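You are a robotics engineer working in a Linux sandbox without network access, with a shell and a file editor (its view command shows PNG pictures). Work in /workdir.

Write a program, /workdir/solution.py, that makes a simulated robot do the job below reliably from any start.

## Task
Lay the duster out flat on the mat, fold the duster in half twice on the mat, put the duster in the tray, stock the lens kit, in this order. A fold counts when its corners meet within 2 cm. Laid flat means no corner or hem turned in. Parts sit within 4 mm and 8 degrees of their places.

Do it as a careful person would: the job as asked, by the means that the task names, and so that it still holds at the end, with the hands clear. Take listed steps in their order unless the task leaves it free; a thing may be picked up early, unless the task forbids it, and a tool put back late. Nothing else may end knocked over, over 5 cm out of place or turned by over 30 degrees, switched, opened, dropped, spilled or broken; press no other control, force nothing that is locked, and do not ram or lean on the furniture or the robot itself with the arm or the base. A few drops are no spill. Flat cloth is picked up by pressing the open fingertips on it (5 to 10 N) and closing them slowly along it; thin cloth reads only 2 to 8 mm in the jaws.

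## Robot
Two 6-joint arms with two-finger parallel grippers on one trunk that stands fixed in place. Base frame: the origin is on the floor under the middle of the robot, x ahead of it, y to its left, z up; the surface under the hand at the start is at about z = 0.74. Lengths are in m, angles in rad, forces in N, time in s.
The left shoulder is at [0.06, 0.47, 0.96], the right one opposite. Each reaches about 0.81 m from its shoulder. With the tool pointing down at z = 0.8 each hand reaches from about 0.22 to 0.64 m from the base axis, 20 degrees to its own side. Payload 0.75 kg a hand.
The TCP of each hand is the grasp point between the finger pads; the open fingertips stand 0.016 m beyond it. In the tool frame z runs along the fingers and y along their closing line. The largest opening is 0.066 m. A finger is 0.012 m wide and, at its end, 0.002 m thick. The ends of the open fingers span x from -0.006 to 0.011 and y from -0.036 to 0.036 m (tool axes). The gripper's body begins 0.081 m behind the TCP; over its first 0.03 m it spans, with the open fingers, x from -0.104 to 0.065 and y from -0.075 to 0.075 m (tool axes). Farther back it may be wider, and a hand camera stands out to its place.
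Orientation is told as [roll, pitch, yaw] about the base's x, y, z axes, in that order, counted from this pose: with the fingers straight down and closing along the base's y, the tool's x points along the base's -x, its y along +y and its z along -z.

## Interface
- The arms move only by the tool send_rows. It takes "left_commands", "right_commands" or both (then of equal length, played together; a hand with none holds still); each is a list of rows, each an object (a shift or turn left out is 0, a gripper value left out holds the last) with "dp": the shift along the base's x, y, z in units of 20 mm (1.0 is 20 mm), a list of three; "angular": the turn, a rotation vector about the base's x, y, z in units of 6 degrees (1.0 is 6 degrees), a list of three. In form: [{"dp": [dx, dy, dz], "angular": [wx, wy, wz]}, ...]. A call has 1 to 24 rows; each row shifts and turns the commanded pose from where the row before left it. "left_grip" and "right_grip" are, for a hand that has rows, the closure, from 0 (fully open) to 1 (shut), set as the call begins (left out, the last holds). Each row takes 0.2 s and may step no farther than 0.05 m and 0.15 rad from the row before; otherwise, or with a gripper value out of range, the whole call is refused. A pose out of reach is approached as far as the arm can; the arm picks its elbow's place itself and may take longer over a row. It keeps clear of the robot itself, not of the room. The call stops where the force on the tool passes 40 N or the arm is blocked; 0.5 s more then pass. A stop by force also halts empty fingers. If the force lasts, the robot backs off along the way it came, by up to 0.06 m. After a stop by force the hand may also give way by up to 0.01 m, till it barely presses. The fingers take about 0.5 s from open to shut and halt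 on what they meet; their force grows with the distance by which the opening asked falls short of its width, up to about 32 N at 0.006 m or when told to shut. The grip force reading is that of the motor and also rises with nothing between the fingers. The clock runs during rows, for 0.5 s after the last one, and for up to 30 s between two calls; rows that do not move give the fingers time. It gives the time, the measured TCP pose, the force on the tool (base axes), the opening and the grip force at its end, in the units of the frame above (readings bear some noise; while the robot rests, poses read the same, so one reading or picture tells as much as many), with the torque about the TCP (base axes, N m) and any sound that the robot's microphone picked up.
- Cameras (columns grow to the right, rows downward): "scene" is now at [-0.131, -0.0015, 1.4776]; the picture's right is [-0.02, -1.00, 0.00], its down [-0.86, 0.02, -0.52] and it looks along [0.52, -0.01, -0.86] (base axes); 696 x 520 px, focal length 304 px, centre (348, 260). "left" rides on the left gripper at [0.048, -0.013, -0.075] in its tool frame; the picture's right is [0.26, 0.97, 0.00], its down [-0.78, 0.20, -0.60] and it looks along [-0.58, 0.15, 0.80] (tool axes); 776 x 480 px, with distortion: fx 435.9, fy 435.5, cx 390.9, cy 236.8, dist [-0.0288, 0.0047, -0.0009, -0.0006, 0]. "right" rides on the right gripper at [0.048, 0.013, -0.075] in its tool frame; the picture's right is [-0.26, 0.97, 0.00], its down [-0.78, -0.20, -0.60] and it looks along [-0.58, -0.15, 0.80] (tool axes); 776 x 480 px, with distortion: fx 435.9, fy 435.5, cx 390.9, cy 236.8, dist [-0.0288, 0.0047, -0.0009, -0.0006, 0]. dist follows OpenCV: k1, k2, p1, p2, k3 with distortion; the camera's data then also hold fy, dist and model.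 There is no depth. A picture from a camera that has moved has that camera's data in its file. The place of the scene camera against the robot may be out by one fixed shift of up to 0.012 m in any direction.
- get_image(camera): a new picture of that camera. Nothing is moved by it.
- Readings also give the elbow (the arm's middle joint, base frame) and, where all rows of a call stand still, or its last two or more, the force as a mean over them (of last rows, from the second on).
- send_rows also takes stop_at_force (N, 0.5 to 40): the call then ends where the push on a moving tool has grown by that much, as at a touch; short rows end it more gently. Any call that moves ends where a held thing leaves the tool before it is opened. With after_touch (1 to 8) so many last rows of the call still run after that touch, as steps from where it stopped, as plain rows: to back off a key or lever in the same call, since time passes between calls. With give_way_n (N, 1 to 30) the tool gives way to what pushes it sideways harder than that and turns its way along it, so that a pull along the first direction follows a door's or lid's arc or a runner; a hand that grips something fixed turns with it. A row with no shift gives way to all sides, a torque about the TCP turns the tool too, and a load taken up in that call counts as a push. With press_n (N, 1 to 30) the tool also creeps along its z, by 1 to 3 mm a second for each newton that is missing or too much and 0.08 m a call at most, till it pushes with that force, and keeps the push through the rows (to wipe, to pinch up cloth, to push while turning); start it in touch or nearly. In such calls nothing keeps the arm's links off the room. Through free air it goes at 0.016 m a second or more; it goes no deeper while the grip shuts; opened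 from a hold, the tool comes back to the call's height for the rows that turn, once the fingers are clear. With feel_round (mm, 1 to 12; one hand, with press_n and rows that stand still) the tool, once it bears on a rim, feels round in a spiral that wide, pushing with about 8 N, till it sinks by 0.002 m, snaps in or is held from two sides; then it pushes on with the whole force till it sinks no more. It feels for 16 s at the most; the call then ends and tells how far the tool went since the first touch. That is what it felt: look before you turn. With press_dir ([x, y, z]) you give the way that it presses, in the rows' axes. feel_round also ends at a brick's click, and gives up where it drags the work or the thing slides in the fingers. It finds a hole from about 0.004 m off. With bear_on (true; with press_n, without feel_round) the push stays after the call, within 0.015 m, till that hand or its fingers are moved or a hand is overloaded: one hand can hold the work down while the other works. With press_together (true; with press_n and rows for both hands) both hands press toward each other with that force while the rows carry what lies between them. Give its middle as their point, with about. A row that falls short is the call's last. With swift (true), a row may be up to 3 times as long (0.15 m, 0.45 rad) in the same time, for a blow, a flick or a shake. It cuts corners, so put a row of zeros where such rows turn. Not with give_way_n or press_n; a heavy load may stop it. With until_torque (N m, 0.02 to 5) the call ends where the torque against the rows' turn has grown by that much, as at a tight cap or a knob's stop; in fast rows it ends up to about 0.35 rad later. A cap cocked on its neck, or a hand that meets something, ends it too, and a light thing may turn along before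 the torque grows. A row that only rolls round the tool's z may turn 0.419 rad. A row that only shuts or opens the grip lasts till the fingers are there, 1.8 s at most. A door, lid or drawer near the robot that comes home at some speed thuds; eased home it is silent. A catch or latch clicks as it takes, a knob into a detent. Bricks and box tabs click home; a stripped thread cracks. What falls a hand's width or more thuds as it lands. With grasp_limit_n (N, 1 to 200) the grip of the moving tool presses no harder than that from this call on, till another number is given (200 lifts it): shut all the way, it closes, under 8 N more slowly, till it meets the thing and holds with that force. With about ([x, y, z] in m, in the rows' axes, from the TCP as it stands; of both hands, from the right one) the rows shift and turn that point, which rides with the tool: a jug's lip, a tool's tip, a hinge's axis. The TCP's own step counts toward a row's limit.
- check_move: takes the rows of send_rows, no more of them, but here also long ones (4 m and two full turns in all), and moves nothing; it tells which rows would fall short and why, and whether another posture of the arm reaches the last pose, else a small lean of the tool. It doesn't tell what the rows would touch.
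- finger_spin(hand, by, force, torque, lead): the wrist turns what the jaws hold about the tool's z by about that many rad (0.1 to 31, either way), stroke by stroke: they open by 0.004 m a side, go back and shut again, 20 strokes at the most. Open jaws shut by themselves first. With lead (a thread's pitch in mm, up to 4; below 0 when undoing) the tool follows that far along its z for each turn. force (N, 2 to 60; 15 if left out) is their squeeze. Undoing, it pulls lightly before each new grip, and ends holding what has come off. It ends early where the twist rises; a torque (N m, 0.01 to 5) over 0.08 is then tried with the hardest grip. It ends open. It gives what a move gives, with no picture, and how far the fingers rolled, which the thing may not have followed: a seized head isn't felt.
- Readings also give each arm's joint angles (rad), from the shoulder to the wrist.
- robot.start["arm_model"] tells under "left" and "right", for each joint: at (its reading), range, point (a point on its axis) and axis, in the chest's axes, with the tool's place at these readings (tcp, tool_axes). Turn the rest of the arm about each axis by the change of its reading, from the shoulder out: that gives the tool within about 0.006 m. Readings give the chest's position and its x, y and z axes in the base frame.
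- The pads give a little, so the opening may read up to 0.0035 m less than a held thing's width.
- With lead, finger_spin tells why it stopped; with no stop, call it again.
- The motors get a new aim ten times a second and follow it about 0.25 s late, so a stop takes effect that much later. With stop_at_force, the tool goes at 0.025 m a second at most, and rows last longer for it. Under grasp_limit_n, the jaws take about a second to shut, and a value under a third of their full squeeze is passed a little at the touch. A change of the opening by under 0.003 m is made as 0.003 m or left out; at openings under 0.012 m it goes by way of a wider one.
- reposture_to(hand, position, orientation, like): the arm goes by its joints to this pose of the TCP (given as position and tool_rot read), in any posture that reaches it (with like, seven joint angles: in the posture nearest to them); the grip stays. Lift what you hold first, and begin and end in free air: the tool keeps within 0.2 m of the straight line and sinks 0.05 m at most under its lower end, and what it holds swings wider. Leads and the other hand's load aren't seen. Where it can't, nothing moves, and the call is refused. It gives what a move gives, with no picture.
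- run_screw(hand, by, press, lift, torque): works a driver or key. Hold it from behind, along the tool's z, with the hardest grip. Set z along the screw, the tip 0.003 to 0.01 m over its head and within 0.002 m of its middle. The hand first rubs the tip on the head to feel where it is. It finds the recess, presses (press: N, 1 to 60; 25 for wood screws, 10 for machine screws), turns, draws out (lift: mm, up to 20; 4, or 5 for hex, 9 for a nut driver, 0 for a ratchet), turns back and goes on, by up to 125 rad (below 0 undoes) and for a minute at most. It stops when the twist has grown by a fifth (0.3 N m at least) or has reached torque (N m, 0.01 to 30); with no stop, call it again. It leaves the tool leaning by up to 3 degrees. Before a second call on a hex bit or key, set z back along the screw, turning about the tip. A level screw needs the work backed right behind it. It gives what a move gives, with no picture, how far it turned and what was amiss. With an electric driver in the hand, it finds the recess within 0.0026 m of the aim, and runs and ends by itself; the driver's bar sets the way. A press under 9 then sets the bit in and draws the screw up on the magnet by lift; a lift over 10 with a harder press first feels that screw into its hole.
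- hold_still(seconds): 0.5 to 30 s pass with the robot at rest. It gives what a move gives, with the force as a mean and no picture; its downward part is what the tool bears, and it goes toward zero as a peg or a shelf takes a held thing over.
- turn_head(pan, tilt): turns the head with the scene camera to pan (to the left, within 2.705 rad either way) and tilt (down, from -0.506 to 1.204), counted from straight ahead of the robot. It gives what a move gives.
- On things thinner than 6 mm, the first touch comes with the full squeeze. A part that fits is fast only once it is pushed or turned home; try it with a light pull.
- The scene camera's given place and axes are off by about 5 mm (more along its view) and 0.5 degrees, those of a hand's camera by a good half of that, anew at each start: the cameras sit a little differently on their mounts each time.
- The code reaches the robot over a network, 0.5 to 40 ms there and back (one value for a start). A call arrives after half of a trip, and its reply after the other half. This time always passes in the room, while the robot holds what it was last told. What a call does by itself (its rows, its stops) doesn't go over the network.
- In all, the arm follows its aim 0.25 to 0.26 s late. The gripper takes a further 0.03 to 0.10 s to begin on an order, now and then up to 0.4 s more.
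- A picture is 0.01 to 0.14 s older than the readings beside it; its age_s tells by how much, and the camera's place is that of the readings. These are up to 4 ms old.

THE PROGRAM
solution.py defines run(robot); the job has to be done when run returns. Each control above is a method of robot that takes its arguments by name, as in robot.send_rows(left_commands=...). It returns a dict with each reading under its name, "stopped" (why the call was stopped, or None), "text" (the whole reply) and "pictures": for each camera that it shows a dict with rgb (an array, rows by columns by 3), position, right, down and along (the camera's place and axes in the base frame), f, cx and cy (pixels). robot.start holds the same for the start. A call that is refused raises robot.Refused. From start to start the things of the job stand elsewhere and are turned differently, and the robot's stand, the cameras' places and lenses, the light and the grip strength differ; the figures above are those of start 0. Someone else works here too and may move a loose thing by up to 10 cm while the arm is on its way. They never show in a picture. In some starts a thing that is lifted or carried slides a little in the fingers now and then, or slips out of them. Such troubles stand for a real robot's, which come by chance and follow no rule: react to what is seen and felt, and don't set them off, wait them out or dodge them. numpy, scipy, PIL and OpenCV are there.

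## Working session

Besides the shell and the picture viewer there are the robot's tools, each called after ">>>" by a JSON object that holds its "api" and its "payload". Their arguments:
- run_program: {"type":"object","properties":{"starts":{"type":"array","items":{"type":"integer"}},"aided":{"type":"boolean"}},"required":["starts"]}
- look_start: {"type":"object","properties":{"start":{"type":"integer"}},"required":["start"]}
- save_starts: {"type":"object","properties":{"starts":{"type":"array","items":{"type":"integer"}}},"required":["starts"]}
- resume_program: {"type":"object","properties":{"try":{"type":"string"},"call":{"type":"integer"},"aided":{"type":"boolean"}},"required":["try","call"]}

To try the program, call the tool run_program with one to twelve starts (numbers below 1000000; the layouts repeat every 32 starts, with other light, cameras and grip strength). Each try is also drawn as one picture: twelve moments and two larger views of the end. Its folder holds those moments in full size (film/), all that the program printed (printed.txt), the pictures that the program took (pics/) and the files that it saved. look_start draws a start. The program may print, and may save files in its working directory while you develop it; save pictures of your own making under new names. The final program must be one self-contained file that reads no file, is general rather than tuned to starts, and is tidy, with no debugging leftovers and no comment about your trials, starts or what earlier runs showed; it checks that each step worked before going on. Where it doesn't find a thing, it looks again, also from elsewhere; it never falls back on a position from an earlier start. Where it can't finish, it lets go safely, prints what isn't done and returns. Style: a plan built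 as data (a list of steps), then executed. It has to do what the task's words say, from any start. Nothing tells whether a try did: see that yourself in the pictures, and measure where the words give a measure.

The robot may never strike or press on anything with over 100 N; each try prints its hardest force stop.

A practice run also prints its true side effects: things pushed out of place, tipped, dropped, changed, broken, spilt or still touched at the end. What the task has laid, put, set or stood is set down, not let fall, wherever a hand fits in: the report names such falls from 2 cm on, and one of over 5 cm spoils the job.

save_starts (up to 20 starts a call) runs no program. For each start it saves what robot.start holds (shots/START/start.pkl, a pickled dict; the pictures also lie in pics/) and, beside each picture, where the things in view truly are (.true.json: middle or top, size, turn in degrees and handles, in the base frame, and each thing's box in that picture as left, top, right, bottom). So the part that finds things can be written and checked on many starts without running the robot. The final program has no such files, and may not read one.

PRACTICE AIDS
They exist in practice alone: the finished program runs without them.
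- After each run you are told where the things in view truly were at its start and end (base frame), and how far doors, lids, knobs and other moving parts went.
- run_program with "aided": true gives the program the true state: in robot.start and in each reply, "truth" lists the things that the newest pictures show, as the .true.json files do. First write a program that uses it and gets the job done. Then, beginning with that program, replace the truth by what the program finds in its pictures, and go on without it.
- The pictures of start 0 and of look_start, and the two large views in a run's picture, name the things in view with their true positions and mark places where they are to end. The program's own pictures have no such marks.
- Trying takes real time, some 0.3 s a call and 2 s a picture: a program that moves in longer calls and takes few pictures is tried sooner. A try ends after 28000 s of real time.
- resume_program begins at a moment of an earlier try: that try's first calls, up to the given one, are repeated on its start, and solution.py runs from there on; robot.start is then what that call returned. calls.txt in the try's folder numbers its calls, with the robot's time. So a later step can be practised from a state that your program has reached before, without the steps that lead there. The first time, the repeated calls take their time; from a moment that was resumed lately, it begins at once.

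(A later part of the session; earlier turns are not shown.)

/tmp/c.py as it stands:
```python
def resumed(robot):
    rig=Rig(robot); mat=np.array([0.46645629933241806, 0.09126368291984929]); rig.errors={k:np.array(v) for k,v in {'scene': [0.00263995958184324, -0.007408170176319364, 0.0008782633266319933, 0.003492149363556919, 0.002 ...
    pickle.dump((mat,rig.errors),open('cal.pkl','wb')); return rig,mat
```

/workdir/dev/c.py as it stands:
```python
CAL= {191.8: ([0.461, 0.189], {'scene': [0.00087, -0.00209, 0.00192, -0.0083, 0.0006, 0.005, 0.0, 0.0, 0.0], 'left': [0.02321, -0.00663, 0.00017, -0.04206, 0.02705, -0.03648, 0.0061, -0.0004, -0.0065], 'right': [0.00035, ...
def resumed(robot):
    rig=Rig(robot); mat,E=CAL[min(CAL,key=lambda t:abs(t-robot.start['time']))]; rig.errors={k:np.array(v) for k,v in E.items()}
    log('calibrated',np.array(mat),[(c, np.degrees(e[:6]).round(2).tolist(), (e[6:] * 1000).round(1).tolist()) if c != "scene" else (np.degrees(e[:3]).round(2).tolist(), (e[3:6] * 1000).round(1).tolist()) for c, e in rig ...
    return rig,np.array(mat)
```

```bash
cd /workdir; cat src/20_pictures.py src/25_fitting.py src/40_pinch.py
```

```text
# ---------------------------------------------------------------- pictures

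@dataclass
class View:
    """A picture with its camera; the columns of axes are right, down and along."""
    rgb: np.ndarray
    position: np.ndarray
    axes: np.ndarray
    lens: np.ndarray
    distortion: np.ndarray

    @classmethod
    def of(cls, picture):
        lens = [[picture["f"], 0, picture["cx"] - 0.5],
                [0, picture.get("fy", picture["f"]), picture["cy"] - 0.5], [0, 0, 1]]
        return cls(np.ascontiguousarray(picture["rgb"]), np.array(picture["position"], float),
                   np.column_stack([picture["right"], picture["down"], picture["along"]]),
                   np.array(lens, float), np.array(picture.get("dist", np.zeros(5)), float))

    def moved(self, twist, pivot):
        rotation = turn(twist[:3])
        return View(self.rgb, pivot + twist[3:] + rotation @ (self.position - pivot),
                    rotation @ self.axes, self.lens, self.distortion)

    def in_frame(self, origin, axes):
        return View(self.rgb, (self.position - origin) @ axes, axes.T @ self.axes, self.lens, self.distortion)

    def project(self, points):
        local = (np.asarray(points, float) - self.position) @ self.axes
        depth = np.maximum(local[..., 2], 1e-4)
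        x, y = local[..., 0] / depth, local[..., 1] / depth
        k1, k2, p1, p2, k3 = self.distortion
        r2 = np.minimum(x * x + y * y, 3)
        gain = 1 + r2 * (k1 + r2 * (k2 + r2 * k3))
        x, y = (x * gain + 2 * p1 * x * y + p2 * (r2 + 2 * x * x),
                y * gain + 2 * p2 * x * y + p1 * (r2 + 2 * y * y))
        return np.stack([x, y], -1) * self.lens.diagonal()[:2] + self.lens[:2, 2]

    def rays(self, pixels):
        pixels = np.asarray(pixels, float)
        flat = cv2.undistortPoints(pixels.reshape(-1, 1, 2), self.lens, self.distortion)
        return flat.reshape(pixels.shape) @ self.axes[:, :2].T + self.axes[:, 2]

    def on_plane(self, pixels, z=TABLE):
        rays = self.rays(pixels)
        return self.position + rays * (z - self.position[2]) / rays[..., 2:]

    def from_above(self, centre, half, cell, z=TABLE):
        """The plane at height z round centre, as a map with +x up and +y to the left."""
        steps = half - (np.arange(round(2 * half / cell)) + 0.5) * cell
        grid = np.stack(np.broadcast_arrays(centre[0] + steps[:, None], centre[1] + steps, z), -1)
        pixels = np.clip(self.project(grid), -1e4, 1e4).astype(np.float32)
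        return Map(cv2.remap(self.rgb, pixels[..., 0], pixels[..., 1], cv2.INTER_CUBIC),
                   np.asarray(centre[:2]) + half - cell / 2, cell)


@dataclass
class Map:
    rgb: np.ndarray
    origin: np.ndarray
    cell: float

    def places(self, pixels):
        return self.origin - np.asarray(pixels)[..., ::-1] * self.cell

    def pixels(self, places):
        return ((self.origin - np.asarray(places)[..., :2]) / self.cell)[..., ::-1]


def channels(rgb):
    return cv2.split(cv2.GaussianBlur(rgb, (0, 0), 0.8).astype(np.float32) + 1)


def grown(mask, size):
    return cv2.dilate(mask.astype(np.uint8), np.ones((size, size))) > 0


def opened(mask, size):
    return cv2.morphologyEx(mask.astype(np.uint8), cv2.MORPH_OPEN, np.ones((size, size))) > 0


def largest(mask):
    count, labels, stats, _ = cv2.connectedComponentsWithStats(mask.astype(np.uint8))
    return labels == 1 + np.argmax(stats[1:, 4]) if count > 1 else mask


def pixels_of(mask):
    return np.argwhere(mask)[:, ::-1].astype(float)


def sample(mask, pixels):
    """The mask's values at these pixels; False outside the picture."""
    columns, rows = np.moveaxis(np.clip(np.round(pixels), -1, mask.shape[::-1]).astype(int) + 1, -1, 0)
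    return np.pad(mask, 1)[rows, columns]


def duster_mask(rgb):
    r, g, b = channels(rgb)
    return (r - b > 0.30 * r) & (r > g) & (g > 0.62 * r) & (g - b > 0.2 * r) & (r > 50)


def yellower_than_walls(rgb):
    """The duster against the room, whose walls take on the camera's colour cast."""
    r, g, b = channels(rgb)
    yellow = (g - b) / (g + b + 20)
    warm = (r > 0.98 * g) & (g > 0.62 * r)
    return warm & (yellow > np.percentile(yellow[warm & (g > 45)], 35) + 0.12)


@dataclass
class Tip:
    """A convex corner of the cloth's outline."""
    point: np.ndarray
    outward: np.ndarray
    angle: float


def outline_of(chart, mask, spacing=0.002):
    """The mask's outer border as evenly spaced places."""
    contours, _ = cv2.findContours(mask.astype(np.uint8), cv2.RETR_EXTERNAL, cv2.CHAIN_APPROX_NONE)
    border = chart.places(max(contours, key=len)[:, 0])
    border = gaussian_filter1d(border, 1.5, axis=0, mode="wrap")
    border = np.vstack([border, border[:1]])
    along = np.r_[0, np.cumsum(norm(np.diff(border, axis=0), axis=1))]
    even = np.arange(0, along[-1], spacing)
    return np.column_stack([np.interp(even, along, coordinate) for coordinate in border.T])


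def tips_of(outline, arm=13, bluntest=140):
    """The corners of an outline, each measured between the points arm steps before and after it."""
    before, after = np.roll(outline, arm, 0) - outline, np.roll(outline, -arm, 0) - outline
    sense = np.sign(cv2.contourArea(outline.astype(np.float32), oriented=True))
    angles = sense * (heading(before.T) - heading(after.T)) % 360
    sharpest = minimum_filter1d(angles, arm + 1, mode="wrap")
    return [Tip(outline[i], -unit(unit(before[i]) + unit(after[i])), angles[i])
            for i in np.flatnonzero((angles == sharpest) & (angles < bluntest))]


def mat_mask(rgb):
    r, g, b = channels(rgb)
    return largest(opened((b > 1.08 * g) & (b > 1.3 * r) & (b > 50), 3))


def mat_border(rgb):
    """Pixels where the mat meets the bare table."""
    r, g, b = channels(rgb)
    mat = mat_mask(rgb)
    bare = opened((g > 1.03 * b) & (g > 0.97 * r) & (g > 60), 5)
    border = mat & grown(~mat, 3) & grown(bare, 9) & ~grown(duster_mask(rgb), 17)
    pixels = pixels_of(border)
    return pixels[::max(1, len(pixels) // 150)]


def off_border(view, pixels, mat):
    """How far, in pixels, seen points are from the mat's outline."""
    points = view.on_plane(pixels)
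    gap = np.max(np.abs(points[:, :2] - mat) - MAT_HALF, axis=1)
    sight = points - view.position
    return gap * view.lens[0, 0] * -sight[:, 2] / np.sum(sight ** 2, axis=1)


# ---------------------------------------------------------------- fitting shapes to pictures

def log_colours(view, blur=0.8):
    return np.log(cv2.GaussianBlur(view.rgb.astype(np.float32), (0, 0), blur) + 12)


def read_at(picture, view, points):
    """The picture's values where it shows these points; not a number outside it."""
    pixels = np.clip(view.project(points), -1e4, 1e4).astype(np.float32).reshape(len(points), -1, 2)
    values = cv2.remap(picture, pixels[..., 0], pixels[..., 1], cv2.INTER_LINEAR, borderValue=[np.nan] * 4)
    return values.reshape(points.shape[:-1] + picture.shape[2:])


def grid_round(centre, half, step):
    lines = [middle + np.arange(-reach, reach + pace / 2, pace) for middle, reach, pace in zip(centre, half, step)]
    return np.stack(np.meshgrid(*lines), -1).reshape(-1, len(centre))


def fit(score, guess, spread, blurs):
    """The values near a guess that score best, and their score.

    Ever closer swarms of values are tried; score also takes the width of the edges that it is to look for.
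    """
    random = np.random.default_rng(0)
    middle, scatter = np.zeros(len(guess)), np.eye(len(guess))
    for blur in np.geomspace(*blurs, 14):
        tries = random.multivariate_normal(middle, scatter, 300)
        scores = score(guess + tries * spread, blur) - 0.004 * np.sum(tries ** 2, axis=1)
        best = tries[np.argsort(-scores)[:40]]
        scatter = 0.3 * scatter + 0.7 * (best - middle).T @ (best - middle) / len(best)
        middle = best.mean(0)
    found = guess + middle * spread
    return found, score(found[None], blurs[1])[0]


FINGER_EDGES = [((0.0146, 0.045, -0.0135), (0.0075, 0.0353, 0.0165), (1, 0, 0.6)),
                ((0.0075, 0.0333, 0.0165), (-0.0023, 0.0333, 0.0165), (0, -1, 0)),
                ((-0.0023, 0.0333, 0.0165), (-0.0076, 0.0333, -0.0135), (0, -1, 0))]


def camera_offset(views):
    """How far a hand's camera sits from its given place, by the open fingers in views in the tool's frame."""
    light = np.max([log_colours(view).mean(2) for view in views], axis=0)
    points = np.vstack([np.linspace(start, end, 13)[1:-1] for start, end, _ in FINGER_EDGES])
    outward = np.repeat([way for _, _, way in FINGER_EDGES], 11, axis=0)
    points, outward = (np.vstack([one, one * [1, -1, 1]]) for one in (points, outward))

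    def score(offsets, blur):
        outside, inside = (read_at(light, views[0], points - offsets[:, None] + way * blur * outward) for way in (1, -1))
        return np.nan_to_num((outside - inside) / (np.abs(outside - inside) + 0.3)).mean(1)

    return fit(score, np.zeros(3), np.full(3, 0.004), (0.003, 0.0003))[0]


# ---------------------------------------------------------------- taking hold of cloth

PRESS = {"press_n": 7, "press_dir": [0, 0, -1]}
FIRM_PRESS = {**PRESS, "press_n": 14, "bear_on": True}
PINCH_OPENING = 0.05


def wrist_for(hand, point, pleat, leeway, least_tilt=0, margin=0.015):
    """(cost, yaw, tilt) of the best way to pinch up a pleat of that heading at a point, or None."""
    ahead = bearing(hand, point)
    options = []
    for off in range(-leeway, leeway + 1, 5 if leeway < 30 else 10):
        for yaw in (ahead + wrap(pleat + off - ahead), ahead + wrap(pleat + off + 180 - ahead)):
            if abs(yaw - ahead) > 115:
                continue
            for tilt in range(least_tilt, 42, 3):
                if all(reachable(hand, tips_at(point + side * margin * towards(ahead), z, yaw, tilt))
                       for side, z in [(1, TABLE), (-1, TABLE), (0, TABLE + 0.06)]):
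                    options.append((abs(off) + 0.3 * tilt + 0.1 * abs(yaw - ahead), yaw, tilt))
                    break
    return min(options, default=None)


def roll_of(rig, hand):
    return np.degrees(np.arcsin(rig.tool(hand)[1][2, 1]))


def lopsided(rig, hand):
    """Where the table bears on the open fingers: 1 at one fingertip, -1 at the other, 0 at both alike."""
    force = rig.force(hand)
    torque = rig.state[hand + "_wrist_torque"] - np.cross(lowest_edge(rig.tool(hand)[1]), force)
    return torque[:2] @ towards(rig.pose(hand)[3]) / (max(force[2], 8) * rig.width(hand) / 2)


def press_level(rig, hands):
    """Press the open fingertips on the table, and roll each hand till both of them bear."""
    rig.stay(hands, rows=5, **FIRM_PRESS)
    still, steps, before = np.zeros(3), dict.fromkeys(hands, np.radians(1.1)), dict.fromkeys(hands, 0)
    for _ in range(8):
        sides = {hand: lopsided(rig, hand) for hand in hands}
        log("level", [(hand[0], round(roll_of(rig, hand), 2), round(sides[hand], 2), rig.force(hand)[2], (rig.tips(hand) * 1000).round(1).tolist()) for hand in hands])  #D
        uneven = [hand for hand in hands if abs(sides[hand]) > 0.45]
        if not uneven:
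            break
        rows = {}
        for hand in uneven:
            steps[hand] *= 0.6 if sides[hand] * before[hand] < 0 else 1
            before[hand] = np.clip(sides[hand], -1, 1)
            rows[hand] = [(still, at(towards(rig.pose(hand)[3]), 0) * steps[hand] * before[hand]), (still, still)]
        rig.send(rows, **FIRM_PRESS)


@dataclass
class Hold:
    """Where to pinch: at a tip of the cloth, in a pleat of that heading.

    With an offset the outer fingertip stands that far from the tip; without, the jaws close across the tip.
    """
    tip: Tip
    pleat: float
    offset: np.ndarray = None

    @classmethod
    def across(cls, tip):
        return cls(tip, heading(tip.outward))

    def wrist(self, hand):
        if self.offset is None:
            return wrist_for(hand, self.tip.point - 0.02 * self.tip.outward, self.pleat, 50)
        return wrist_for(hand, self.tip.point + self.offset - 0.01 * self.tip.outward, self.pleat, 20, 15)


def viewpoint(point, z, yaw, tilt, aside=0.0):
    """A pose from which the hand's camera sees a point between the open fingers."""
    pose = tips_at(point, z, yaw, tilt)
    pose[:3] = at(point, z) - tool_axes(*pose[3:]) @ [-0.028, aside, 0.095]
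    return pose


def height_of(views, point):
    """The height of the cloth's border, which the first view shows over a point of the table."""
    masks = [duster_mask(view.rgb) for view in views]
    pixel = views[0].project(at(point, TABLE))
    steps = np.linspace(-0.012, 0.012, 25)
    square = np.array([(x, y, 0) for x in steps for y in steps])

    def mismatch(z):
        points = views[0].on_plane(pixel, z) + square
        one, other = (sample(mask, view.project(points)) for mask, view in zip(masks, views))
        return np.mean(one != other) + 0.3 * (z - TABLE)

    return min(TABLE + np.arange(0, 0.05, 0.002), key=mismatch)


def pinch_spot(views, hold, yaw, opening):
    """Where to close the jaws, from two close views of the tip; None if it is not there."""
    def cloth_at(z, around, radius):
        chart = views[0].from_above(around, 0.08, 0.0005, z)
        mask = opened(duster_mask(chart.rgb), 5)
        places = chart.places(pixels_of(mask))
        return chart, mask, places[norm(places - around, axis=1) < radius]

    _, _, cloth = cloth_at(TABLE, hold.tip.point, 0.035 if hold.offset is not None else 0.05)
    if len(cloth) < 50:
        save("p", views[0].rgb, text="none")  #D
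        return None
    seen = cloth[np.argmax(cloth @ hold.tip.outward)]
    z = height_of(views, seen)
    end = views[0].on_plane(views[0].project(at(seen, TABLE)), z)[:2]
    chart, mask, cloth = cloth_at(z, end, 0.025)
    across, steps = towards(yaw + 90), np.arange(-0.05, 0.0501, 0.001)
    if hold.offset is not None:
        spot = end + hold.offset - across * np.sign(across @ hold.tip.outward) * opening / 2
    else:
        inward = unit(cloth.mean(0) - end)
        for depth in np.arange(0.014, 0.029, 0.002):
            covered = steps[sample(mask, chart.pixels(end + depth * inward + steps[:, None] * across))]
            if len(covered) > 1000 * opening + 3:
                break
        if len(covered) == 0:
            return None
        slack = max(0, (np.ptp(covered) - opening) / 2 - 0.003)
        middle = (covered[0] + covered[-1]) / 2
        spot = end + depth * inward + across * (middle - np.clip(middle, -slack, slack))
    save("p", chart.rgb, chart.pixels(np.array([hold.tip.point, end, spot + across * opening / 2, spot - across * opening / 2])), f"z{(z - TABLE) * 1000:.0f} {off_corner(at(end, z))}")  #D
    return spot


def holding(rig, hand):
    return 0.0002 < rig.width(hand) < 0.025 and rig.state[hand + "_grip_force"] > 1.5


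def touch_down(rig, spots, wrists, opening, within, aim=None):
    """Press the fingertips on the spots, after rehearsing the way in the air; land again where they miss.

    within gives each hand's leeway along its heading and along its jaws.  After each landing, aim may tell a better spot.
    """
    hover = 0.016
    poses = {hand: tips_at(spot, TABLE + hover, *wrists[hand]) for hand, spot in spots.items()}
    rig.move({hand: [pose + np.r_[height * UP, 0, 0, 0] for height in (0.03, 0.004)] for hand, pose in poses.items()},
             step=0.03, grip=dict.fromkeys(spots, opening))
    for _ in range(2):
        rig.swoop({hand: rig.miss(hand, pose) for hand, pose in poses.items()}, 0.015)
    fixes, drop, deeper = {hand: rig.miss(hand, pose) * 0.7 for hand, pose in poses.items()}, 0.015, hover
    for attempt in range(8):
        rig.swoop(fixes, drop, deeper)
        rig.stay(fixes, rows=4, **PRESS)
        if aim:
            poses = {hand: tips_at(aim(hand), TABLE + hover, *wrists[hand]) for hand in fixes}
        misses = {hand: rig.miss(hand, poses[hand]) * [1, 1, 1, 1, 1, 0] for hand in fixes}
        log("TOUCH", *[(h, (m[3:5] * 1000).round(1).tolist(), np.degrees(m[:3]).round(1).tolist(), rig.force(h)) for h, m in misses.items()])  #D
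        fixes = {hand: miss * (0.8 if attempt else 1) for hand, miss in misses.items() if np.any(
            np.abs(miss[3:5] @ towards(wrists[hand][0] + np.array([0, 90]))) > np.multiply(within[hand], 1 + 0.1 * attempt))}
        drop, deeper = 0.021, 0.0
        if not fixes:
            break


def shut_on(rig, hands):
    """Close the pressed fingertips along the cloth. Returns the hands that missed, lifted clear."""
    for hand in hands: hp(rig, hand)  #D
    for _ in range(2):
        if rig.stay(hands, grip=dict.fromkeys(hands, 0), grasp_limit_n=30, **PRESS) and all(
                rig.width(hand) < 0.01 for hand in hands):
            break
    for hand in hands: log("CLOSED", _calls[0], hand, rig.width(hand), rig.state[hand + "_grip_force"])  #D
    rig.shift(dict.fromkeys(hands, 0.014 * UP), step=0.002, grip=dict.fromkeys(hands, 0), grasp_limit_n=200)
    for hand in hands: hp(rig, hand); log("SHUT", _calls[0], hand, rig.width(hand), rig.state[hand + "_grip_force"], rig.tips(hand), rig.force(hand)[2], own())  #D
    missed = [hand for hand in hands if not holding(rig, hand)]
    if missed:
        rig.shift(dict.fromkeys(missed, 0.03 * UP))
    return missed


def close_on(rig, spots, wrists, opening, lift=0.055):
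    """Press the fingertips on the spots, close them along the cloth and lift. Returns the hands that missed."""
    poses = {hand: tips_at(spot, TABLE + 0.009, *wrists[hand]) for hand, spot in spots.items()}
    rig.move({hand: [pose + np.r_[height * UP, 0, 0, 0] for height in (0.04, 0.012)] for hand, pose in poses.items()},
             step=0.02, grip=dict.fromkeys(spots, opening))
    rig.settle(poses, 0.002)
    press_level(rig, spots)
    for _ in range(3):
        if rig.stay(spots, grip=dict.fromkeys(spots, 0), grasp_limit_n=30, **PRESS) and all(
                rig.width(hand) < 0.006 for hand in spots):
            break
    rig.shift({hand: lift * UP for hand in spots}, grip=dict.fromkeys(spots, 0), grasp_limit_n=200)
    for hand in spots: log("PINCH", hand, opening, wrists[hand], rig.width(hand), off_corner(rig.tips(hand)))  #D
    return [hand for hand in spots if not holding(rig, hand)]


def pinch(rig, holds):
    """Pinch up the cloth at each given hand's hold. True if every hand has it."""
    wrists = {hand: hold.wrist(hand)[1:] for hand, hold in holds.items()}
    waiting, opening = list(holds), PINCH_OPENING
    for hand, hold in holds.items():
        rig.trail[hand] = -np.sign(hold.tip.outward @ towards(wrists[hand][0]))
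    rig.rise(waiting, 0.86)
    for attempt in range(3):
        views = {hand: [] for hand in waiting}
        for aside in (0.03, 0.0):
            poses = {hand: viewpoint(holds[hand].tip.point, TABLE, *wrists[hand], aside * SIDE_OF[hand])
                     for hand in waiting}
            if aside and not attempt:
                poses = {hand: [np.r_[pose[:2], 0.88, pose[3:]], pose] for hand, pose in poses.items()}
            rig.move(poses, grip=dict.fromkeys(waiting, FULL_OPENING))
            for hand in waiting:
                views[hand].insert(0, rig.look(hand))
        spots = {hand: pinch_spot(views[hand], holds[hand], wrists[hand][0], opening) for hand in waiting}
        if any(spot is None for spot in spots.values()):
            return False
        waiting = close_on(rig, spots, wrists, opening)
        if not waiting:
            return True
        opening = min(FULL_OPENING, opening + 0.008)
    return False


def let_go(rig, hands, opening=0.03):
    rig.stay(hands, grip=dict.fromkeys(hands, opening))
    rig.rise(hands, 0.86)


def set_down(rig, hands):
    rig.move({hand: rig.pose(hand) - np.r_[max(0, rig.tips(hand)[2] - TABLE - 0.02) * UP, 0, 0, 0] for hand in hands})
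    let_go(rig, hands)


def span(rig):
    return norm(rig.tips("left") - rig.tips("right"))


def stretch(rig, most):
    """Part the hands till the cloth is taut, or to the given width."""
    apart = unit(rig.tips("left") - rig.tips("right"))
    for _ in range(4):
        before = span(rig)
        if before > most - 0.004 or not all(holding(rig, hand) for hand in HANDS):
            break
        way = apart * (most + 0.006 - before) / 2
        rig.shift({"left": way, "right": -way}, step=0.004, stop_at_force=5)
        log("stretch", before, span(rig))  #D
        if span(rig) < before + 0.004:
            break


def stroke_wrist(hand, start, end):
    farthest = max(start, end, key=lambda p: norm(p - SHOULDER[hand][:2]))
    return wrist_for(hand, farthest, bearing(hand, farthest), 0, 2, margin=0.002)


def share_in_reach(hand, start, shift):
    """How much of a stroke along the table a hand can make."""
    return next((share for share in np.arange(1, 0, -0.025) if stroke_wrist(hand, start, start + share * shift)), 0)


def drag(rig, strokes, wrists=None, opening=0):
    """Press the fingertips of each hand on the cloth at a start and slide it along the table to an end."""
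    wrists = wrists or {hand: stroke_wrist(hand, *stroke)[1:] for hand, stroke in strokes.items()}
    rig.move({hand: [tips_at(start, TABLE + height, *wrists[hand]) for height in (0.05, 0.018)]
              for hand, (start, _) in strokes.items()}, grip=dict.fromkeys(strokes, opening))
    rig.settle({hand: tips_at(start, TABLE + 0.01, *wrists[hand]) for hand, (start, _) in strokes.items()}, 0.004)
    rig.stay(strokes, rows=6, **PRESS)
    begun = {hand: rig.tips(hand)[:2] for hand in strokes}
    ordered = dict(begun)
    pieces = 1 + int(max(norm(end - start) for start, end in strokes.values()) / 0.03)
    for piece in range(1, pieces + 4):
        ways = {hand: begun[hand] + (end - start) * min(1, piece / pieces) - rig.tips(hand)[:2]
                for hand, (start, end) in strokes.items()}
        if piece > pieces and max(ways[hand] @ unit(end - start) for hand, (start, end) in strokes.items()) < 0.002:
            break
        rig.shift({hand: at(way, 0) for hand, way in ways.items()}, step=0.007, **PRESS)
        ordered = {hand: ordered[hand] + ways[hand] for hand in strokes}
    log("SLID", [((end - start) * 1000, (rig.tips(hand)[:2] - begun[hand]) * 1000, (ordered[hand] - begun[hand]) * 1000) for hand, (start, end) in strokes.items()])  #D
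    still = np.zeros(3)
    rig.send({hand: [(at(rig.tips(hand)[:2] - ordered[hand], 0) / 3, still)] * 3 + [(0.016 * UP, still)] * 3
              for hand in strokes})
    log("LIFTED", [(rig.tips(hand) - at(begun[hand], TABLE)) * 1000 for hand in strokes])  #D
```

```bash
cd /workdir; cat src/60_fold.py src/85_tray.py src/90_plan.py; ls dev; grep -n "def resumed" -A14 -r dev/*.py /tmp/c.py | head -40
```

```text
# ---------------------------------------------------------------- folding

FOLD_OPENING, WIDE_OPENING = 0.046, 0.056
LEDGE = 0.010


def look_closely(rig, points, wrists):
    """A picture from each hand of its point on the table."""
    rig.rise(points, 0.83)
    rig.move({hand: viewpoint(point, TABLE + 0.02, *wrists[hand]) for hand, point in points.items()},
             grip=dict.fromkeys(points, FULL_OPENING))
    rig.stay(points)
    return {hand: rig.look(hand) for hand in points}


def corner_in(view, point, outward):
    """The cloth's outermost place near a point."""
    chart = view.from_above(point - 0.02 * unit(outward), 0.04, 0.0005, TABLE + 0.002)
    places = chart.places(pixels_of(largest(opened(duster_mask(chart.rgb), 3))))
    if len(places) < 200:
        raise Failed("the duster is not where it was")
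    corner = places[np.argsort(places @ outward)[-6:]].mean(0)
    save("p", chart.rgb, chart.pixels(np.array([point, corner])), f"{off_corner(corner)}"); log("CORNER", point, corner, ((corner - own()[off_corner(corner)[0], :2]) * 1000).round(1))  #D
    return corner


def side_middles(rig, sheet, wrists):
    """The middles of the sheet's left and right side, each from its hand's close looks at the ends."""
    ends = {hand: [] for hand in HANDS}
    for picks in ({"left": 0, "right": 2}, {"left": 3, "right": 1}):
        views = look_closely(rig, {hand: sheet.corners[i] for hand, i in picks.items()}, wrists)
        for hand, i in picks.items():
            outward = sum(unit(sheet.corners[i] - sheet.corners[(i + step) % 4]) for step in (-1, 1))
            ends[hand].append(corner_in(views[hand], sheet.corners[i], outward))
    return {hand: np.mean(ends[hand], axis=0) for hand in HANDS}


def border_in(view, point, outward, z=TABLE + 0.001):
    """Where the cloth ends, on a line through a point near its border."""
    line = point + np.arange(-0.035, 0.035, 0.0003)[:, None] * outward
    cloth = sample(duster_mask(view.rgb), view.project(np.c_[line, np.full(len(line), z)]))
    ends = [i for i in np.flatnonzero(cloth[:-20]) if not cloth[i + 1:i + 21].any() and cloth[max(0, i - 20):i + 1].mean() > 0.5]
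    if not ends:
        raise Failed("the duster's edge is not where it was")
    return min(line[ends], key=lambda end: norm(end - point))


def ledge_in(view, border, outward, z=TABLE + 0.001):
    """How far the lower layer sticks out at a place on the border: up to the dark line under the upper layer's hem."""
    pace = 0.0002
    depths = np.arange(0, 0.05, pace)
    strip = border - depths[:, None, None] * outward + np.linspace(-0.003, 0.003, 15)[:, None] * outward[::-1] * [1, -1]
    light = read_at(log_colours(view, 0.5)[..., :2].mean(2), view, np.insert(strip, 2, z, axis=2)).mean(1)
    dips = [min(light[i - 6:i].max(), light[i:i + 40].max()) - light[i] for i in range(9, len(light) - 10)]
    found = np.flatnonzero(np.nan_to_num(dips) > 0.07)
    return depths[9 + found[0] + np.argmin(light[9 + found[0]:][:8])] if len(found) else 0.0


def beside(view, point, outward, z=TABLE + 0.001):
    """The cloth's border on both sides of a point, and how far a lower layer sticks out there."""
    borders = np.array([border_in(view, point + side * outward[::-1] * [1, -1], outward, z) for side in (-0.016, -0.008, 0.008, 0.016)])
    ledges = [ledge_in(view, border, outward, z) for border in borders]
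    log("LEDGE", (np.array(ledges) * 1000).round(1)); dump("ledge", (view.rgb, view.position, view.axes, view.lens, view.distortion, point, outward, z, own()))  #D
    return borders.mean(0), np.mean(np.sort(ledges)[1:3])


def crest_poses(right, along, width, z, wrists, lean=(0, 0)):
    """Poses with the fingertips on a level line that starts at the right hand; wrists are (turn, tilt) against it."""
    return {hand: leant(tips_at(right + width * towards(along) * (hand == "left"), z, along + wrists[hand][0],
                                wrists[hand][1], along), np.array(lean)) for hand in HANDS}


def trail_down(rig, along, width, end, way, run, wrists, over):
    """Lift the held crest till the cloth hangs free, turn it to the heading along, and trail it down.

    The right hand travels in the direction way for the length run, and ends over end.
    """
    right, begun = rig.tips("right")[:2], heading(rig.tips("left") - rig.tips("right"))
    stations = [crest_poses(right, begun, width, 0.92, wrists)]
    stations += [crest_poses(right + share * (end - run * way - right), begun + share * (along - begun), width, 0.92, wrists)
                 for share in np.linspace(0, 1, 7)[1:]]
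    rig.move({hand: [station[hand] for station in stations] for hand in HANDS}, step=0.025)
    rig.settle(stations[-1], 0.003)
    log("HUNG", own(), span(rig), width, [rig.width(h) for h in HANDS], [rig.force(h) for h in HANDS]); sv(rig, "hung"); view = rig.look("scene"); dump("hung", (view.rgb, view.position, view.axes, view.lens, view.distortion, rig.tips("left"), rig.tips("right"), own()))  #D
    require_hold(rig)
    course = [(1, 0.145, 0), (0.75, 0.118, 0.25), (0.45, 0.075, 0.6), (0.2, 0.035, 0.9), (0, 0.012, 1)]
    stations = [crest_poses(end - share * run * way, along, width, TABLE + height, wrists, -tilt * over * way)
                for share, height, tilt in course]
    rig.move({hand: [station[hand] for station in stations] for hand in HANDS}, step=0.015)
    rig.move(stations[-1])
    log("DOWN", _calls[0], own(), span(rig))  #D
    rig.stay(HANDS, grip=dict.fromkeys(HANDS, 0.02))
    rig.shift({hand: at(0.02 * way, 0.012) for hand in HANDS}, step=0.01)
    rig.shift({hand: at(0.02 * way, 0.03) for hand in HANDS}, step=0.01, grip=dict.fromkeys(HANDS, FULL_OPENING))
    rig.rise(HANDS, 0.86)


def heading_across(sheet):
    return heading(np.sum(sheet.corners * [[1], [-1], [-1], [1]], axis=0))


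def side_spots(rig, sheet, wrists):
    """The places on the sheet's left and right border that lie halfway along them."""
    middles = side_middles(rig, sheet, wrists)
    views = look_closely(rig, middles, wrists)
    return {hand: border_in(views[hand], middles[hand], SIDE_OF[hand] * towards(heading_across(sheet))) for hand in HANDS}


def require_hold(rig, hands=HANDS):
    if not all(holding(rig, hand) for hand in hands):
        raise Failed("the duster slipped")


def wrist_at_right(point, along, least_tilt):
    """How the right hand reaches a border that runs square to along: its yaw and tilt, and the added depth."""
    reach = wrist_for("right", point, along, 25, least_tilt, margin=0.01)
    if reach is None:
        raise Failed("the duster is out of reach")
    log("WRIST", point, along, reach)  #D
    return reach[1:], 0.4 * FOLD_OPENING * abs(np.sin(np.radians(reach[1] - along)))


def fold_once(rig, mat):
    """Lift the duster by its middle and lay it down doubled, with the crease on the right."""
    sheet = sheet_seen(rig, mat, "before")
    along = heading_across(sheet)
    right, deeper = wrist_at_right(sheet.corners[1:3].mean(0) + 0.015 * towards(along), along, 11)
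    wrists, inward = {"left": (along, 10), "right": right}, {"left": -towards(along), "right": towards(along)}
    borders = side_spots(rig, sheet, wrists)
    slack = np.clip(SIDE - norm(borders["left"] - borders["right"]) - 0.004, 0, 0.012)
    log("SLACK", slack, norm(borders["left"] - borders["right"]), own())  #D
    borders["right"] += deeper * inward["right"]
    waiting = HANDS
    for depth, opening in [(0.011, FOLD_OPENING), (0.012, FOLD_OPENING + 0.004), (0.015, WIDE_OPENING)]:
        touch_down(rig, {hand: borders[hand] + depth * inward[hand] for hand in waiting}, wrists, opening,
                   dict.fromkeys(HANDS, (0.003, 0.0014)))
        waiting = shut_on(rig, waiting)
        if not waiting:
            break
    require_hold(rig)
    near = mat[0] - MAT_HALF[0] + 0.02
    reached = SHOULDER["left"][1] - np.sqrt(0.718 ** 2 - (near + span(rig) - SHOULDER["left"][0]) ** 2)
    end = np.array([near, max(mat[1] - MAT_HALF[1] + 0.035, 0.0, reached)])
    trail_down(rig, 0, span(rig) + 0.002 + slack, end, towards(-90), min(0.2, 0.285 - end[1]),
               {"left": (0, 10), "right": (right[0] - along, 10)}, 20)
    bare_lower_hem(rig, mat)


def hem_seen(rig, point, outward):
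    """From the left hand just over a point of the open hem: that point, and how far the lower layer sticks out."""
    rig.move({"left": tips_at(point + 0.012 * outward, TABLE + 0.04, heading(-outward), 25)}, grip={"left": FULL_OPENING})
    view = rig.look("left"); save("c", view.rgb, text=f"{gaps()}")  #D
    return beside(rig.look("left"), point, outward)


def bare_lower_hem(rig, mat):
    """Slide the doubled duster's upper layer, always by pulling it, till an even strip of the lower one shows."""
    corners = sheet_seen(rig, mat, "uneven").corners
    outward, along = unit(corners[0] + corners[3] - corners[1] - corners[2]), unit(corners[0] - corners[3])
    hem = {"left": corners[0] - 0.04 * along, "right": corners[3] + 0.04 * along}
    crease = {"left": corners[1] - 0.04 * along + 0.03 * outward, "right": corners[2] + 0.04 * along + 0.03 * outward}
    log("R FOLD1", own(), gaps())  #D
    rig.move({"left": tips_at(hem["left"], 0.84, heading(-outward), 30)})
    for _ in range(7):
        ledges = {}
        for end in HANDS:
            hem[end], ledges[end] = hem_seen(rig, hem[end], outward)
        log("R EVEN", _calls[0], "%.0f/%.0f" % (ledges["left"] * 1000, ledges["right"] * 1000), own())  #D
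        mean, widest = np.mean(list(ledges.values())), max(HANDS, key=ledges.get)
        if -0.0015 < mean - LEDGE < 0.003 and ledges[widest] - mean < 0.003:
            return
        if ledges[widest] > LEDGE + 0.004:
            spot = hem[widest] - (ledges[widest] + 0.01) * outward
            drag(rig, {"left": (spot, spot + 0.8 * (ledges[widest] - LEDGE) * outward)}, {"left": (heading(-outward), 25)}, WIDE_OPENING)
        else:
            strokes = {hand: (crease[hand], crease[hand] - max(LEDGE - ledges[hand], 0.0005) * outward) for hand in HANDS}
            rig.move({hand: tips_at(crease[hand], 0.82, *stroke_wrist(hand, *strokes[hand])[1:]) for hand in HANDS})
            drag(rig, strokes)
            rig.shift({"left": 0.02 * UP, "right": at(-0.09 * outward, 0.07)}, step=0.04)
    raise Failed("the duster's hems would not line up")


def lies_doubled(rig, mat):
    return has_shape(sheet_seen(rig, mat, "doubled?"), mat, SIDE / 2, SIDE, 0.018)


def fold_twice(rig, mat):
    """Lift the doubled duster by its crease and its lower hem, which carries the upper one, and lay it down in four."""
    sheet = sheet_seen(rig, mat, "once")
    along = heading_across(sheet)
    outward = {hand: SIDE_OF[hand] * towards(along) for hand in HANDS}
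    right, deeper = wrist_at_right(sheet.corners[1:3].mean(0) + 0.005 * towards(along), along, 32)
    wrists = {"left": (along - 180, 30), "right": right}
    borders = side_spots(rig, sheet, wrists)
    log("BARE", 0, 0, 0, own())  #D

    def aim(hand):
        p, axes = rig.tool(hand)
        view = rig.look(hand)
        border, ledge = beside(view, borders[hand], outward[hand], (p + lowest_edge(axes))[2])
        depth = extra + (np.clip(ledge - 0.0045, 0.005, 0.009) if hand == "left" else 0.008 + deeper)
        c = p + lowest_edge(axes); save("h", view.rgb[::-1, ::-1][130:480, 160:620], [], f"{hand[0]} {(border - c[:2]) @ outward[hand] * 1000:.1f} / {depth * 1000:.1f} L{ledge * 1000:.1f}")  #D
        borders[hand] += outward[hand] * ((border - borders[hand]) @ outward[hand])
        return border - depth * outward[hand]

    waiting = HANDS
    for extra, opening in [(0, FOLD_OPENING), (0.001, FOLD_OPENING + 0.004), (0.002, WIDE_OPENING)]:
        touch_down(rig, {hand: borders[hand] - 0.005 * outward[hand] for hand in waiting}, wrists, opening,
                   {"left": (0.0018, 0.002), "right": (0.004, 0.002)}, aim)
        waiting = shut_on(rig, waiting)
        if not waiting:
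            break
    require_hold(rig)
    end = np.array([mat[0] - 0.13, rig.tips("right")[1]])
    trail_down(rig, 90, SIDE / 2 - 0.010 - deeper, end, towards(180), 0.2, {"left": (-180, -35), "right": (right[0] - along, 35)}, 8)
    sheet_seen(rig, mat, "end"); log("R end", own(), gaps()); closeups(rig, mat)  #D


def lies_quartered(rig, mat):
    return has_shape(sheet_seen(rig, mat, "quartered?"), mat, SIDE / 2, SIDE / 2, 0.022)


# ---------------------------------------------------------------- putting the duster in the tray

BAY, BAY_HALF = np.array([-0.140, 0.0]), 0.103
INTO_BAY = [(-0.08, 0.04, 0.805, 95), (-0.04, -0.008, 0.80, 120), (0.02, -0.036, 0.79, 135), (0.061, -0.053, 0.757, 135)]


def rack_seen(rig, mat):
    for again in (False, True):
        rack = take_stock(rig, mat, [], again)[0]
        if rack is not None:
            return rack
    raise Failed("the tray was not found")


def put_in_tray(rig, mat):
    """Draw the folded duster over the tray's rim by the corner where its creases meet, which binds all layers."""
    rack = rack_seen(rig, mat)
    sheet = sheet_seen(rig, mat, "twice")
    inward = unit(sheet.corners[0] - sheet.corners[2])
    reach = wrist_for("right", sheet.corners[2] + 0.025 * inward, heading(inward), 0)
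    if reach is None:
        raise Failed("the duster is out of reach")
    wrists = {"right": reach[1:]}
    for depth in (0.016, 0.02, 0.024):
        corner = corner_in(look_closely(rig, {"right": sheet.corners[2]}, wrists)["right"], sheet.corners[2], -inward)
        touch_down(rig, {"right": corner + depth * inward}, wrists, 0.04, {"right": (0.004, 0.004)})
        if not shut_on(rig, RIGHT):
            break
    require_hold(rig, RIGHT)
    log("TAKEN", gaps())  #D
    start = rig.tips("right")[:2]
    poses = [tips_at(start - 0.007 * inward, 0.785, *reach[1:]), tips_at(start - [0.02, 0.05], 0.80, reach[1] + 20)]
    poses += [tips_at(placed(BAY + [[x, y]], rack)[0, 0], z, rack[3] + yaw) for x, y, z, yaw in INTO_BAY]
    rig.move({"right": poses}, step=0.015)
    rig.move({"right": poses[-1]})
    let_go(rig, RIGHT, 0.02)


def lies_in_tray(rig, mat):
    rack = rack_seen(rig, mat)
    middle = placed(BAY[None], rack)[0, 0, :2]
    outline = duster_outline(rig, middle, "in tray?")
    offsets = (outline - middle) @ np.c_[towards(rack[3]), towards(rack[3] + 90)]
    log("INTRAY", np.abs(offsets).max(0), area_of(outline), gaps())  #D
    return np.abs(offsets).max() < BAY_HALF + 0.02 and 0.018 < area_of(outline) < 0.031


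# ---------------------------------------------------------------- the job

@dataclass
class Step:
    """A step of the job; check tells whether it has worked, and begun is the step to go back to if it is spoilt."""
    name: str
    act: callable
    check: callable
    begun: int


def make_plan():
    plan = [Step("lay the duster out flat", spread, lies_flat, 0),
            Step("fold the duster once", fold_once, lies_doubled, 0),
            Step("fold the duster again", fold_twice, lies_quartered, 0),
            Step("put the duster in the tray", put_in_tray, lies_in_tray, 0)]
    for part in KIT:
        plan.append(Step(f"stock the {part.name}", partial(stock, part=part), partial(is_stocked, part=part), len(plan)))
    return plan


def succeeds(rig, action, mat):
    try:
        return action(rig, mat) not in (False,)
    except (Failed, rig.robot.Refused) as trouble:
        print(trouble)
        log("TROUBLE", _calls[0], str(trouble)[:300])  #D
        return False


def execute(rig, mat, plan):
    """Work through the plan; returns the steps that are not done."""
    index, setbacks = 0, 0
    while index < len(plan) and setbacks < 6:
        step = plan[index]
        log("STEP", step.name, rig.state["time"], _calls[0])  #D
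        if succeeds(rig, step.act, mat) and succeeds(rig, step.check, mat):
            log("DONE", step.name, rig.state["time"], _calls[0], gaps())  #D
            if index + 1 == STOP_AFTER: return []  #D
            if index + 1 == CYCLE: index = -1  #D
            index += 1
            continue
        log("FAILED", step.name, rig.state["time"], _calls[0], gaps())  #D
        setbacks += 1
        if setbacks > SETBACKS: return plan[index:]  #D
        if index > step.begun and (hands_holding(rig) or not succeeds(rig, plan[index - 1].check, mat)):
            index = step.begun
    return plan[index:]


def run(robot):
    rig = Rig(robot)
    mat = survey(rig)
    log("CAL", mat.tolist(), {k: v.round(5).tolist() for k, v in rig.errors.items()}); pickle.dump((mat, rig.errors), open("cal.pkl", "wb"))  #D
    for step in execute(rig, mat, make_plan()):
        print("not done:", step.name)
air.py
c.py
cal.py
cl.py
e1.py
e2.py
e3.py
e4.py
e5.py
e6.py
e7.py
e8.py
f1.py
f2.py
f3.py
f4.py
f5.py
g1.py
g2.py
g3.py
grid.py
grips.py
hang.py
job1.py
k1.py
k2.py
l.sh
lays.py
le.py
lib0.py
lib1.py
lib2.py
lib3.py
m.py
mont.py
off.py
p1.py
pick.py
r.sh
seg.py
slide.py
sq.py
t1.py
tri.py
v1.py
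vis1.py
w1.py
w10.py
w11.py
w12.py
w13.py
w14.py
w15.py
w16.py
w17.py
w18.py
w2.py
w3.py
w4.py
w5.py
w6.py
w7.py
w8.py
w9.py
x.sh
x1.py
x2.py
x3.py
x4.py
x5.py
x6.py
x7.py
xl.py
y0.py
y1.py
y2.py
y3.py
y4.py
y5.py
y6.py
y7.py
z1.py
z2.py
z3.py
z4.py
z5.py
z6.py
z7.py
z8.py
dev/c.py:2:def resumed(robot):
dev/c.py-3-    rig=Rig(robot); mat,E=CAL[min(CAL,key=lambda t:abs(t-robot.start['time']))]; rig.errors={k:np.array(v) for k,v in E.items()}
dev/c.py-4-    log('calibrated',np.array(mat),[(c, np.degrees(e[:6]).round(2).tolist(), (e[6:] * 1000).round(1).tolist()) if c != "scene" else (np.degrees(e[:3]).round(2).tolist(), (e[3:6] * 1000).round(1).tolist()) for c, e in rig.errors.items()],'rms')
dev/c.py-5-    return rig,np.array(mat)
--
dev/cal.py:3:print(f"""def resumed(robot):
dev/cal.py-4-    rig=Rig(robot); mat=np.array({mat.tolist()}); rig.errors={{k:np.array(v) for k,v in {({k:v.tolist() for k,v in E.items()})}.items()}}
dev/cal.py-5-    pickle.dump((mat,rig.errors),open('cal.pkl','wb')); return rig,mat
dev/cal.py-6-""")
--
/tmp/c.py:1:def resumed(robot):
/tmp/c.py-2-    rig=Rig(robot); mat=np.array([0.46645629933241806, 0.09126368291984929]); rig.errors={k:np.array(v) for k,v in {'scene': [0.00263995958184324, -0.007408170176319364, 0.0008782633266319933, 0.003492149363556919, 0.002367164043390365, 0.005892594726975959, 8.18691178031624e-22, -2.8082802929317747e-22, 2.1142436664753627e-22], 'left': [0.027506550707934542, -0.006221666653090199, 0.004480379582964125, -0.04807049708085793, 0.012561621177217463, 0.002795828385187973, 0.002612679914074571, 0.0008974206602561909, -0.0015608044884888581], 'right': [0.022187408927191912, -0.009498170331449509, 0.006240306970363047, -0.04410941981370115, -0.03270841018417722, 0.023547027355916305, -0.0008174801182477609, -0.0002228565201766125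, 0.0022413754462437185]}.items()}
/tmp/c.py-3-    pickle.dump((mat,rig.errors),open('cal.pkl','wb')); return rig,mat
/tmp/c.py-4-
```

```bash
cd /workdir; cat dev/g2.py; echo ------; cat dev/g3.py; echo -----; cat runs/109_start3/log.txt | cut -c1-250 | head -30; tail -25 runs/108_start3/log.txt | cut -c1-250; tail -12 runs/108_start3/calls.txt | cut -c1-200
```

```text
MAXCALLS[0]=500
def jp(hand, tip, tilt, h, twist, opening=0.05, back=0.0):
    inward = towards(-h * SIDE_OF[hand])
    wrist = np.r_[(90-h+twist) * SIDE_OF[hand], tilt * inward]
    axes = tool_axes(*wrist)
    return np.r_[tip - axes @ [0, np.sign(-axes[2, 1]) * opening / 2, FINGERTIP + back], wrist]
def chk(rig,hand,poses):
    stations = [rig.reading(hand)] + [(p[:3], tool_axes(*p[3:])) for p in poses]
    rows=[{"dp": list((b[0]-a[0]) / 0.02), "angular": list(np.degrees(turn_between(a[1],b[1])) / 6)} for a,b in zip(stations,stations[1:])]
    return rig.robot.check_move(**{hand+'_commands':rows})['text']
def run(robot):
    import re
    rig,mat=resumed(robot); first=True
    for hand,ys in (('left',(0.10,0.18,0.27)),('right',(-0.06,0.02,0.11))):
        rig.park()
        for y in ys:
            p=jp(hand,np.array([0.30,y,0.85]),42,95,0); rig.move({hand:p},exact=True,grip={hand:0.05})
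            for tilt,h,tw in [(42,95,0),(42,110,0),(42,125,0),(32,95,0),(32,110,0),(50,110,0),(42,95,-20),(42,95,20),(42,80,0)]:
                xs=np.arange(0.28,0.199,-0.008)
                t=chk(rig,hand,[jp(hand,np.array([x,y,0.727]),tilt,h,tw) for x in xs])
                m=re.search(r'row (\d+): ([^;]*)',t)
                if first: log('R',t[:700]); first=False
                log('R',hand,y,tilt,h,tw,(round(xs[int(m.group(1))-1],3),m.group(2)[:40]) if m else 'ok')
------
def run(robot):
    rig,mat=resumed(robot)
    for i in range(3):
        rig.shift({'right':np.array([0,0,-0.006])})
        p,ax=rig.tool('right'); f=rig.force('right'); t=np.array(rig.state['right_wrist_torque'])
        log('R',p,rig.reading('right')[0],f,t,'lever',np.cross(f,t)/(f@f),'tool',np.cross(f,t)/(f@f)@ax,unit(f)@ax)
    save('s',rig.look('scene').rgb[260:400,340:540],scale=4)
    save('c',rig.look('left').rgb); save('c',rig.look('right').rgb)
    rig.shift({'left':np.array([0,0.03,0.03])})
    rig.move({'left':np.r_[0.33,0.08,0.80,-110,70*towards(-110)]},exact=True); save('c',rig.look('left').rgb)
-----
  > 1 230.4 r [0.246, -0.058, 0.773] [0, -14, 40] F[-0.5, -4.0, 9.1] w0.0495/0.1  
R [0.246, -0.058, 0.773] [0.253, -0.057, 0.776] [-0.5, -4.0, 9.1] [-0.2, 0.06, 0.02] lever [-0.006, -0.018, -0.008] tool [0.006, -0.02, -0.004] [0.293, 0.269, -0.918]
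  > 2 231.1 r [0.246, -0.058, 0.773] [0, -15, 40] F[-4.2, -14.0, 21.8] w0.0495/0.0  
R [0.246, -0.058, 0.773] [0.253, -0.057, 0.776] [-4.2, -14.0, 21.8] [-0.75, 0.15, -0.01] lever [-0.005, -0.024, -0.016] tool [0.003, -0.029, -0.002] [0.393, 0.107, -0.913]
  > 3 232.0 r [0.246, -0.059, 0.773] [0, -15, 41] F[-0.8, -3.9, 6.6] w0.0499/0.1 stopped in row 1 (right hand): the force on the tool passed its limit at 44 N (the readings are from 
R [0.246, -0.059, 0.773] [0.253, -0.057, 0.777] [-0.8, -3.9, 6.6] [-0.26, 0.03, -0.02] lever [-0.002, -0.029, -0.017] tool [0.0, -0.034, -0.006] [0.349, 0.159, -0.923]
  pic s_001  rt 103
  pic c_002  rt 104
  pic c_003  rt 105
  > 7 233.2 l [0.235, 0.146, 0.794] [-1, -15, -39] F[0.8, -1.5, -2.5] w0.05/0.0  
  > 8 237.8 l [0.325, 0.08, 0.803] [-110, -26, -65] F[-0.8, 1.1, 1.5] w0.05/0.1  
  pic c_004  rt 112
R seen left 157 0.2481 [0.217, 0.115] [[0.217, 0.104, 0.722], [0.217, 0.104, 0.723]]
  pic c_015 right rt 199
R seen right 53 0.2524 [0.22, -0.053] [[0.217, 0.104, 0.722], [0.217, 0.104, 0.723]]
  > 54 228.3 l [0.237, 0.12, 0.768] [-1, -15, -39] F[0.1, -1.1, -2.0] w0.05/0.0 r [0.246, -0.059, 0.773] [0, -14, 40] F[-1.3, -1.6, 2.8] w0.05/0.4 stopped in row 3 (right hand): the force on the tool changed by as much as was asked; the commanded  
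R at 54 False [[0.002, 0.014, 0.016, -0.605, -0.375, 0.345], [0.007, -0.015, 0.021, -0.137, -0.043, 0.377]] [[0.1, -1.1, -2.0], [-1.3, -1.6, 2.8]]
  > 55 229.5 l [0.236, 0.119, 0.767] [0, -15, -39] F[-0.8, -0.5, -1.5] w0.05/0.1 r [0.246, -0.058, 0.773] [-1, -14, 40] F[1.1, -1.6, 2.7] w0.0497/0.0 stopped in row 3 (right hand): the force on the tool changed by as much as was asked; the commanded 
R at 55 False [[0.001, 0.013, 0.014, -0.485, -0.29, 0.321], [0.008, -0.015, 0.021, -0.682, -0.074, 0.365]] [[-0.8, -0.5, -1.5], [1.1, -1.6, 2.7]]
  pic c_016 left 0 rt 202
  pic c_017 right 0 rt 203
  > 58 230.6 l [0.236, 0.119, 0.767] [0, -15, -39] F[-1.2, 0.6, -1.2] w0.0/18.5 r [0.246, -0.059, 0.772] [0, -14, 39] F[0.6, 0.8, -0.5] w0.0/23.1  
  > 59 231.3 l [0.236, 0.119, 0.767] [0, -15, -39] F[-0.4, -0.9, -0.9] w0.0/18.5 r [0.246, -0.059, 0.772] [0, -14, 39] F[0.2, 0.6, -1.3] w0.0/22.9  
  pic c_018 left shut rt 206
  pic c_019 right shut rt 207
R shut 61 [0.0, 0.0] [[0.528, 0.106, 0.744], [0.519, 0.111, 0.743], [0.217, 0.104, 0.723], [0.217, 0.104, 0.722]] [[0.232, 0.109, 0.755], [0.243, -0.049, 0.76]]
Traceback (most recent call last):
  File "solution.py", line 32, in run
    try: fn(Spy(robot))
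         ~~^^^^^^^^^^^^
  File "solution.py", line 2186, in run
    require_hold(rig)
    ~~~~~~~~~~~~^^^^^
  File "solution.py", line 1461, in require_hold
    raise Failed("the duster slipped")
<run_path>.Failed: the duster slipped

170 226.3 s send_rows
171 227.1 s send_rows
172 227.1 s get_image
173 227.1 s get_image
174 228.3 s send_rows
175 229.5 s send_rows
176 229.5 s get_image
177 229.5 s get_image
178 230.6 s send_rows
179 231.3 s send_rows
180 231.3 s get_image
181 231.4 s get_image
```

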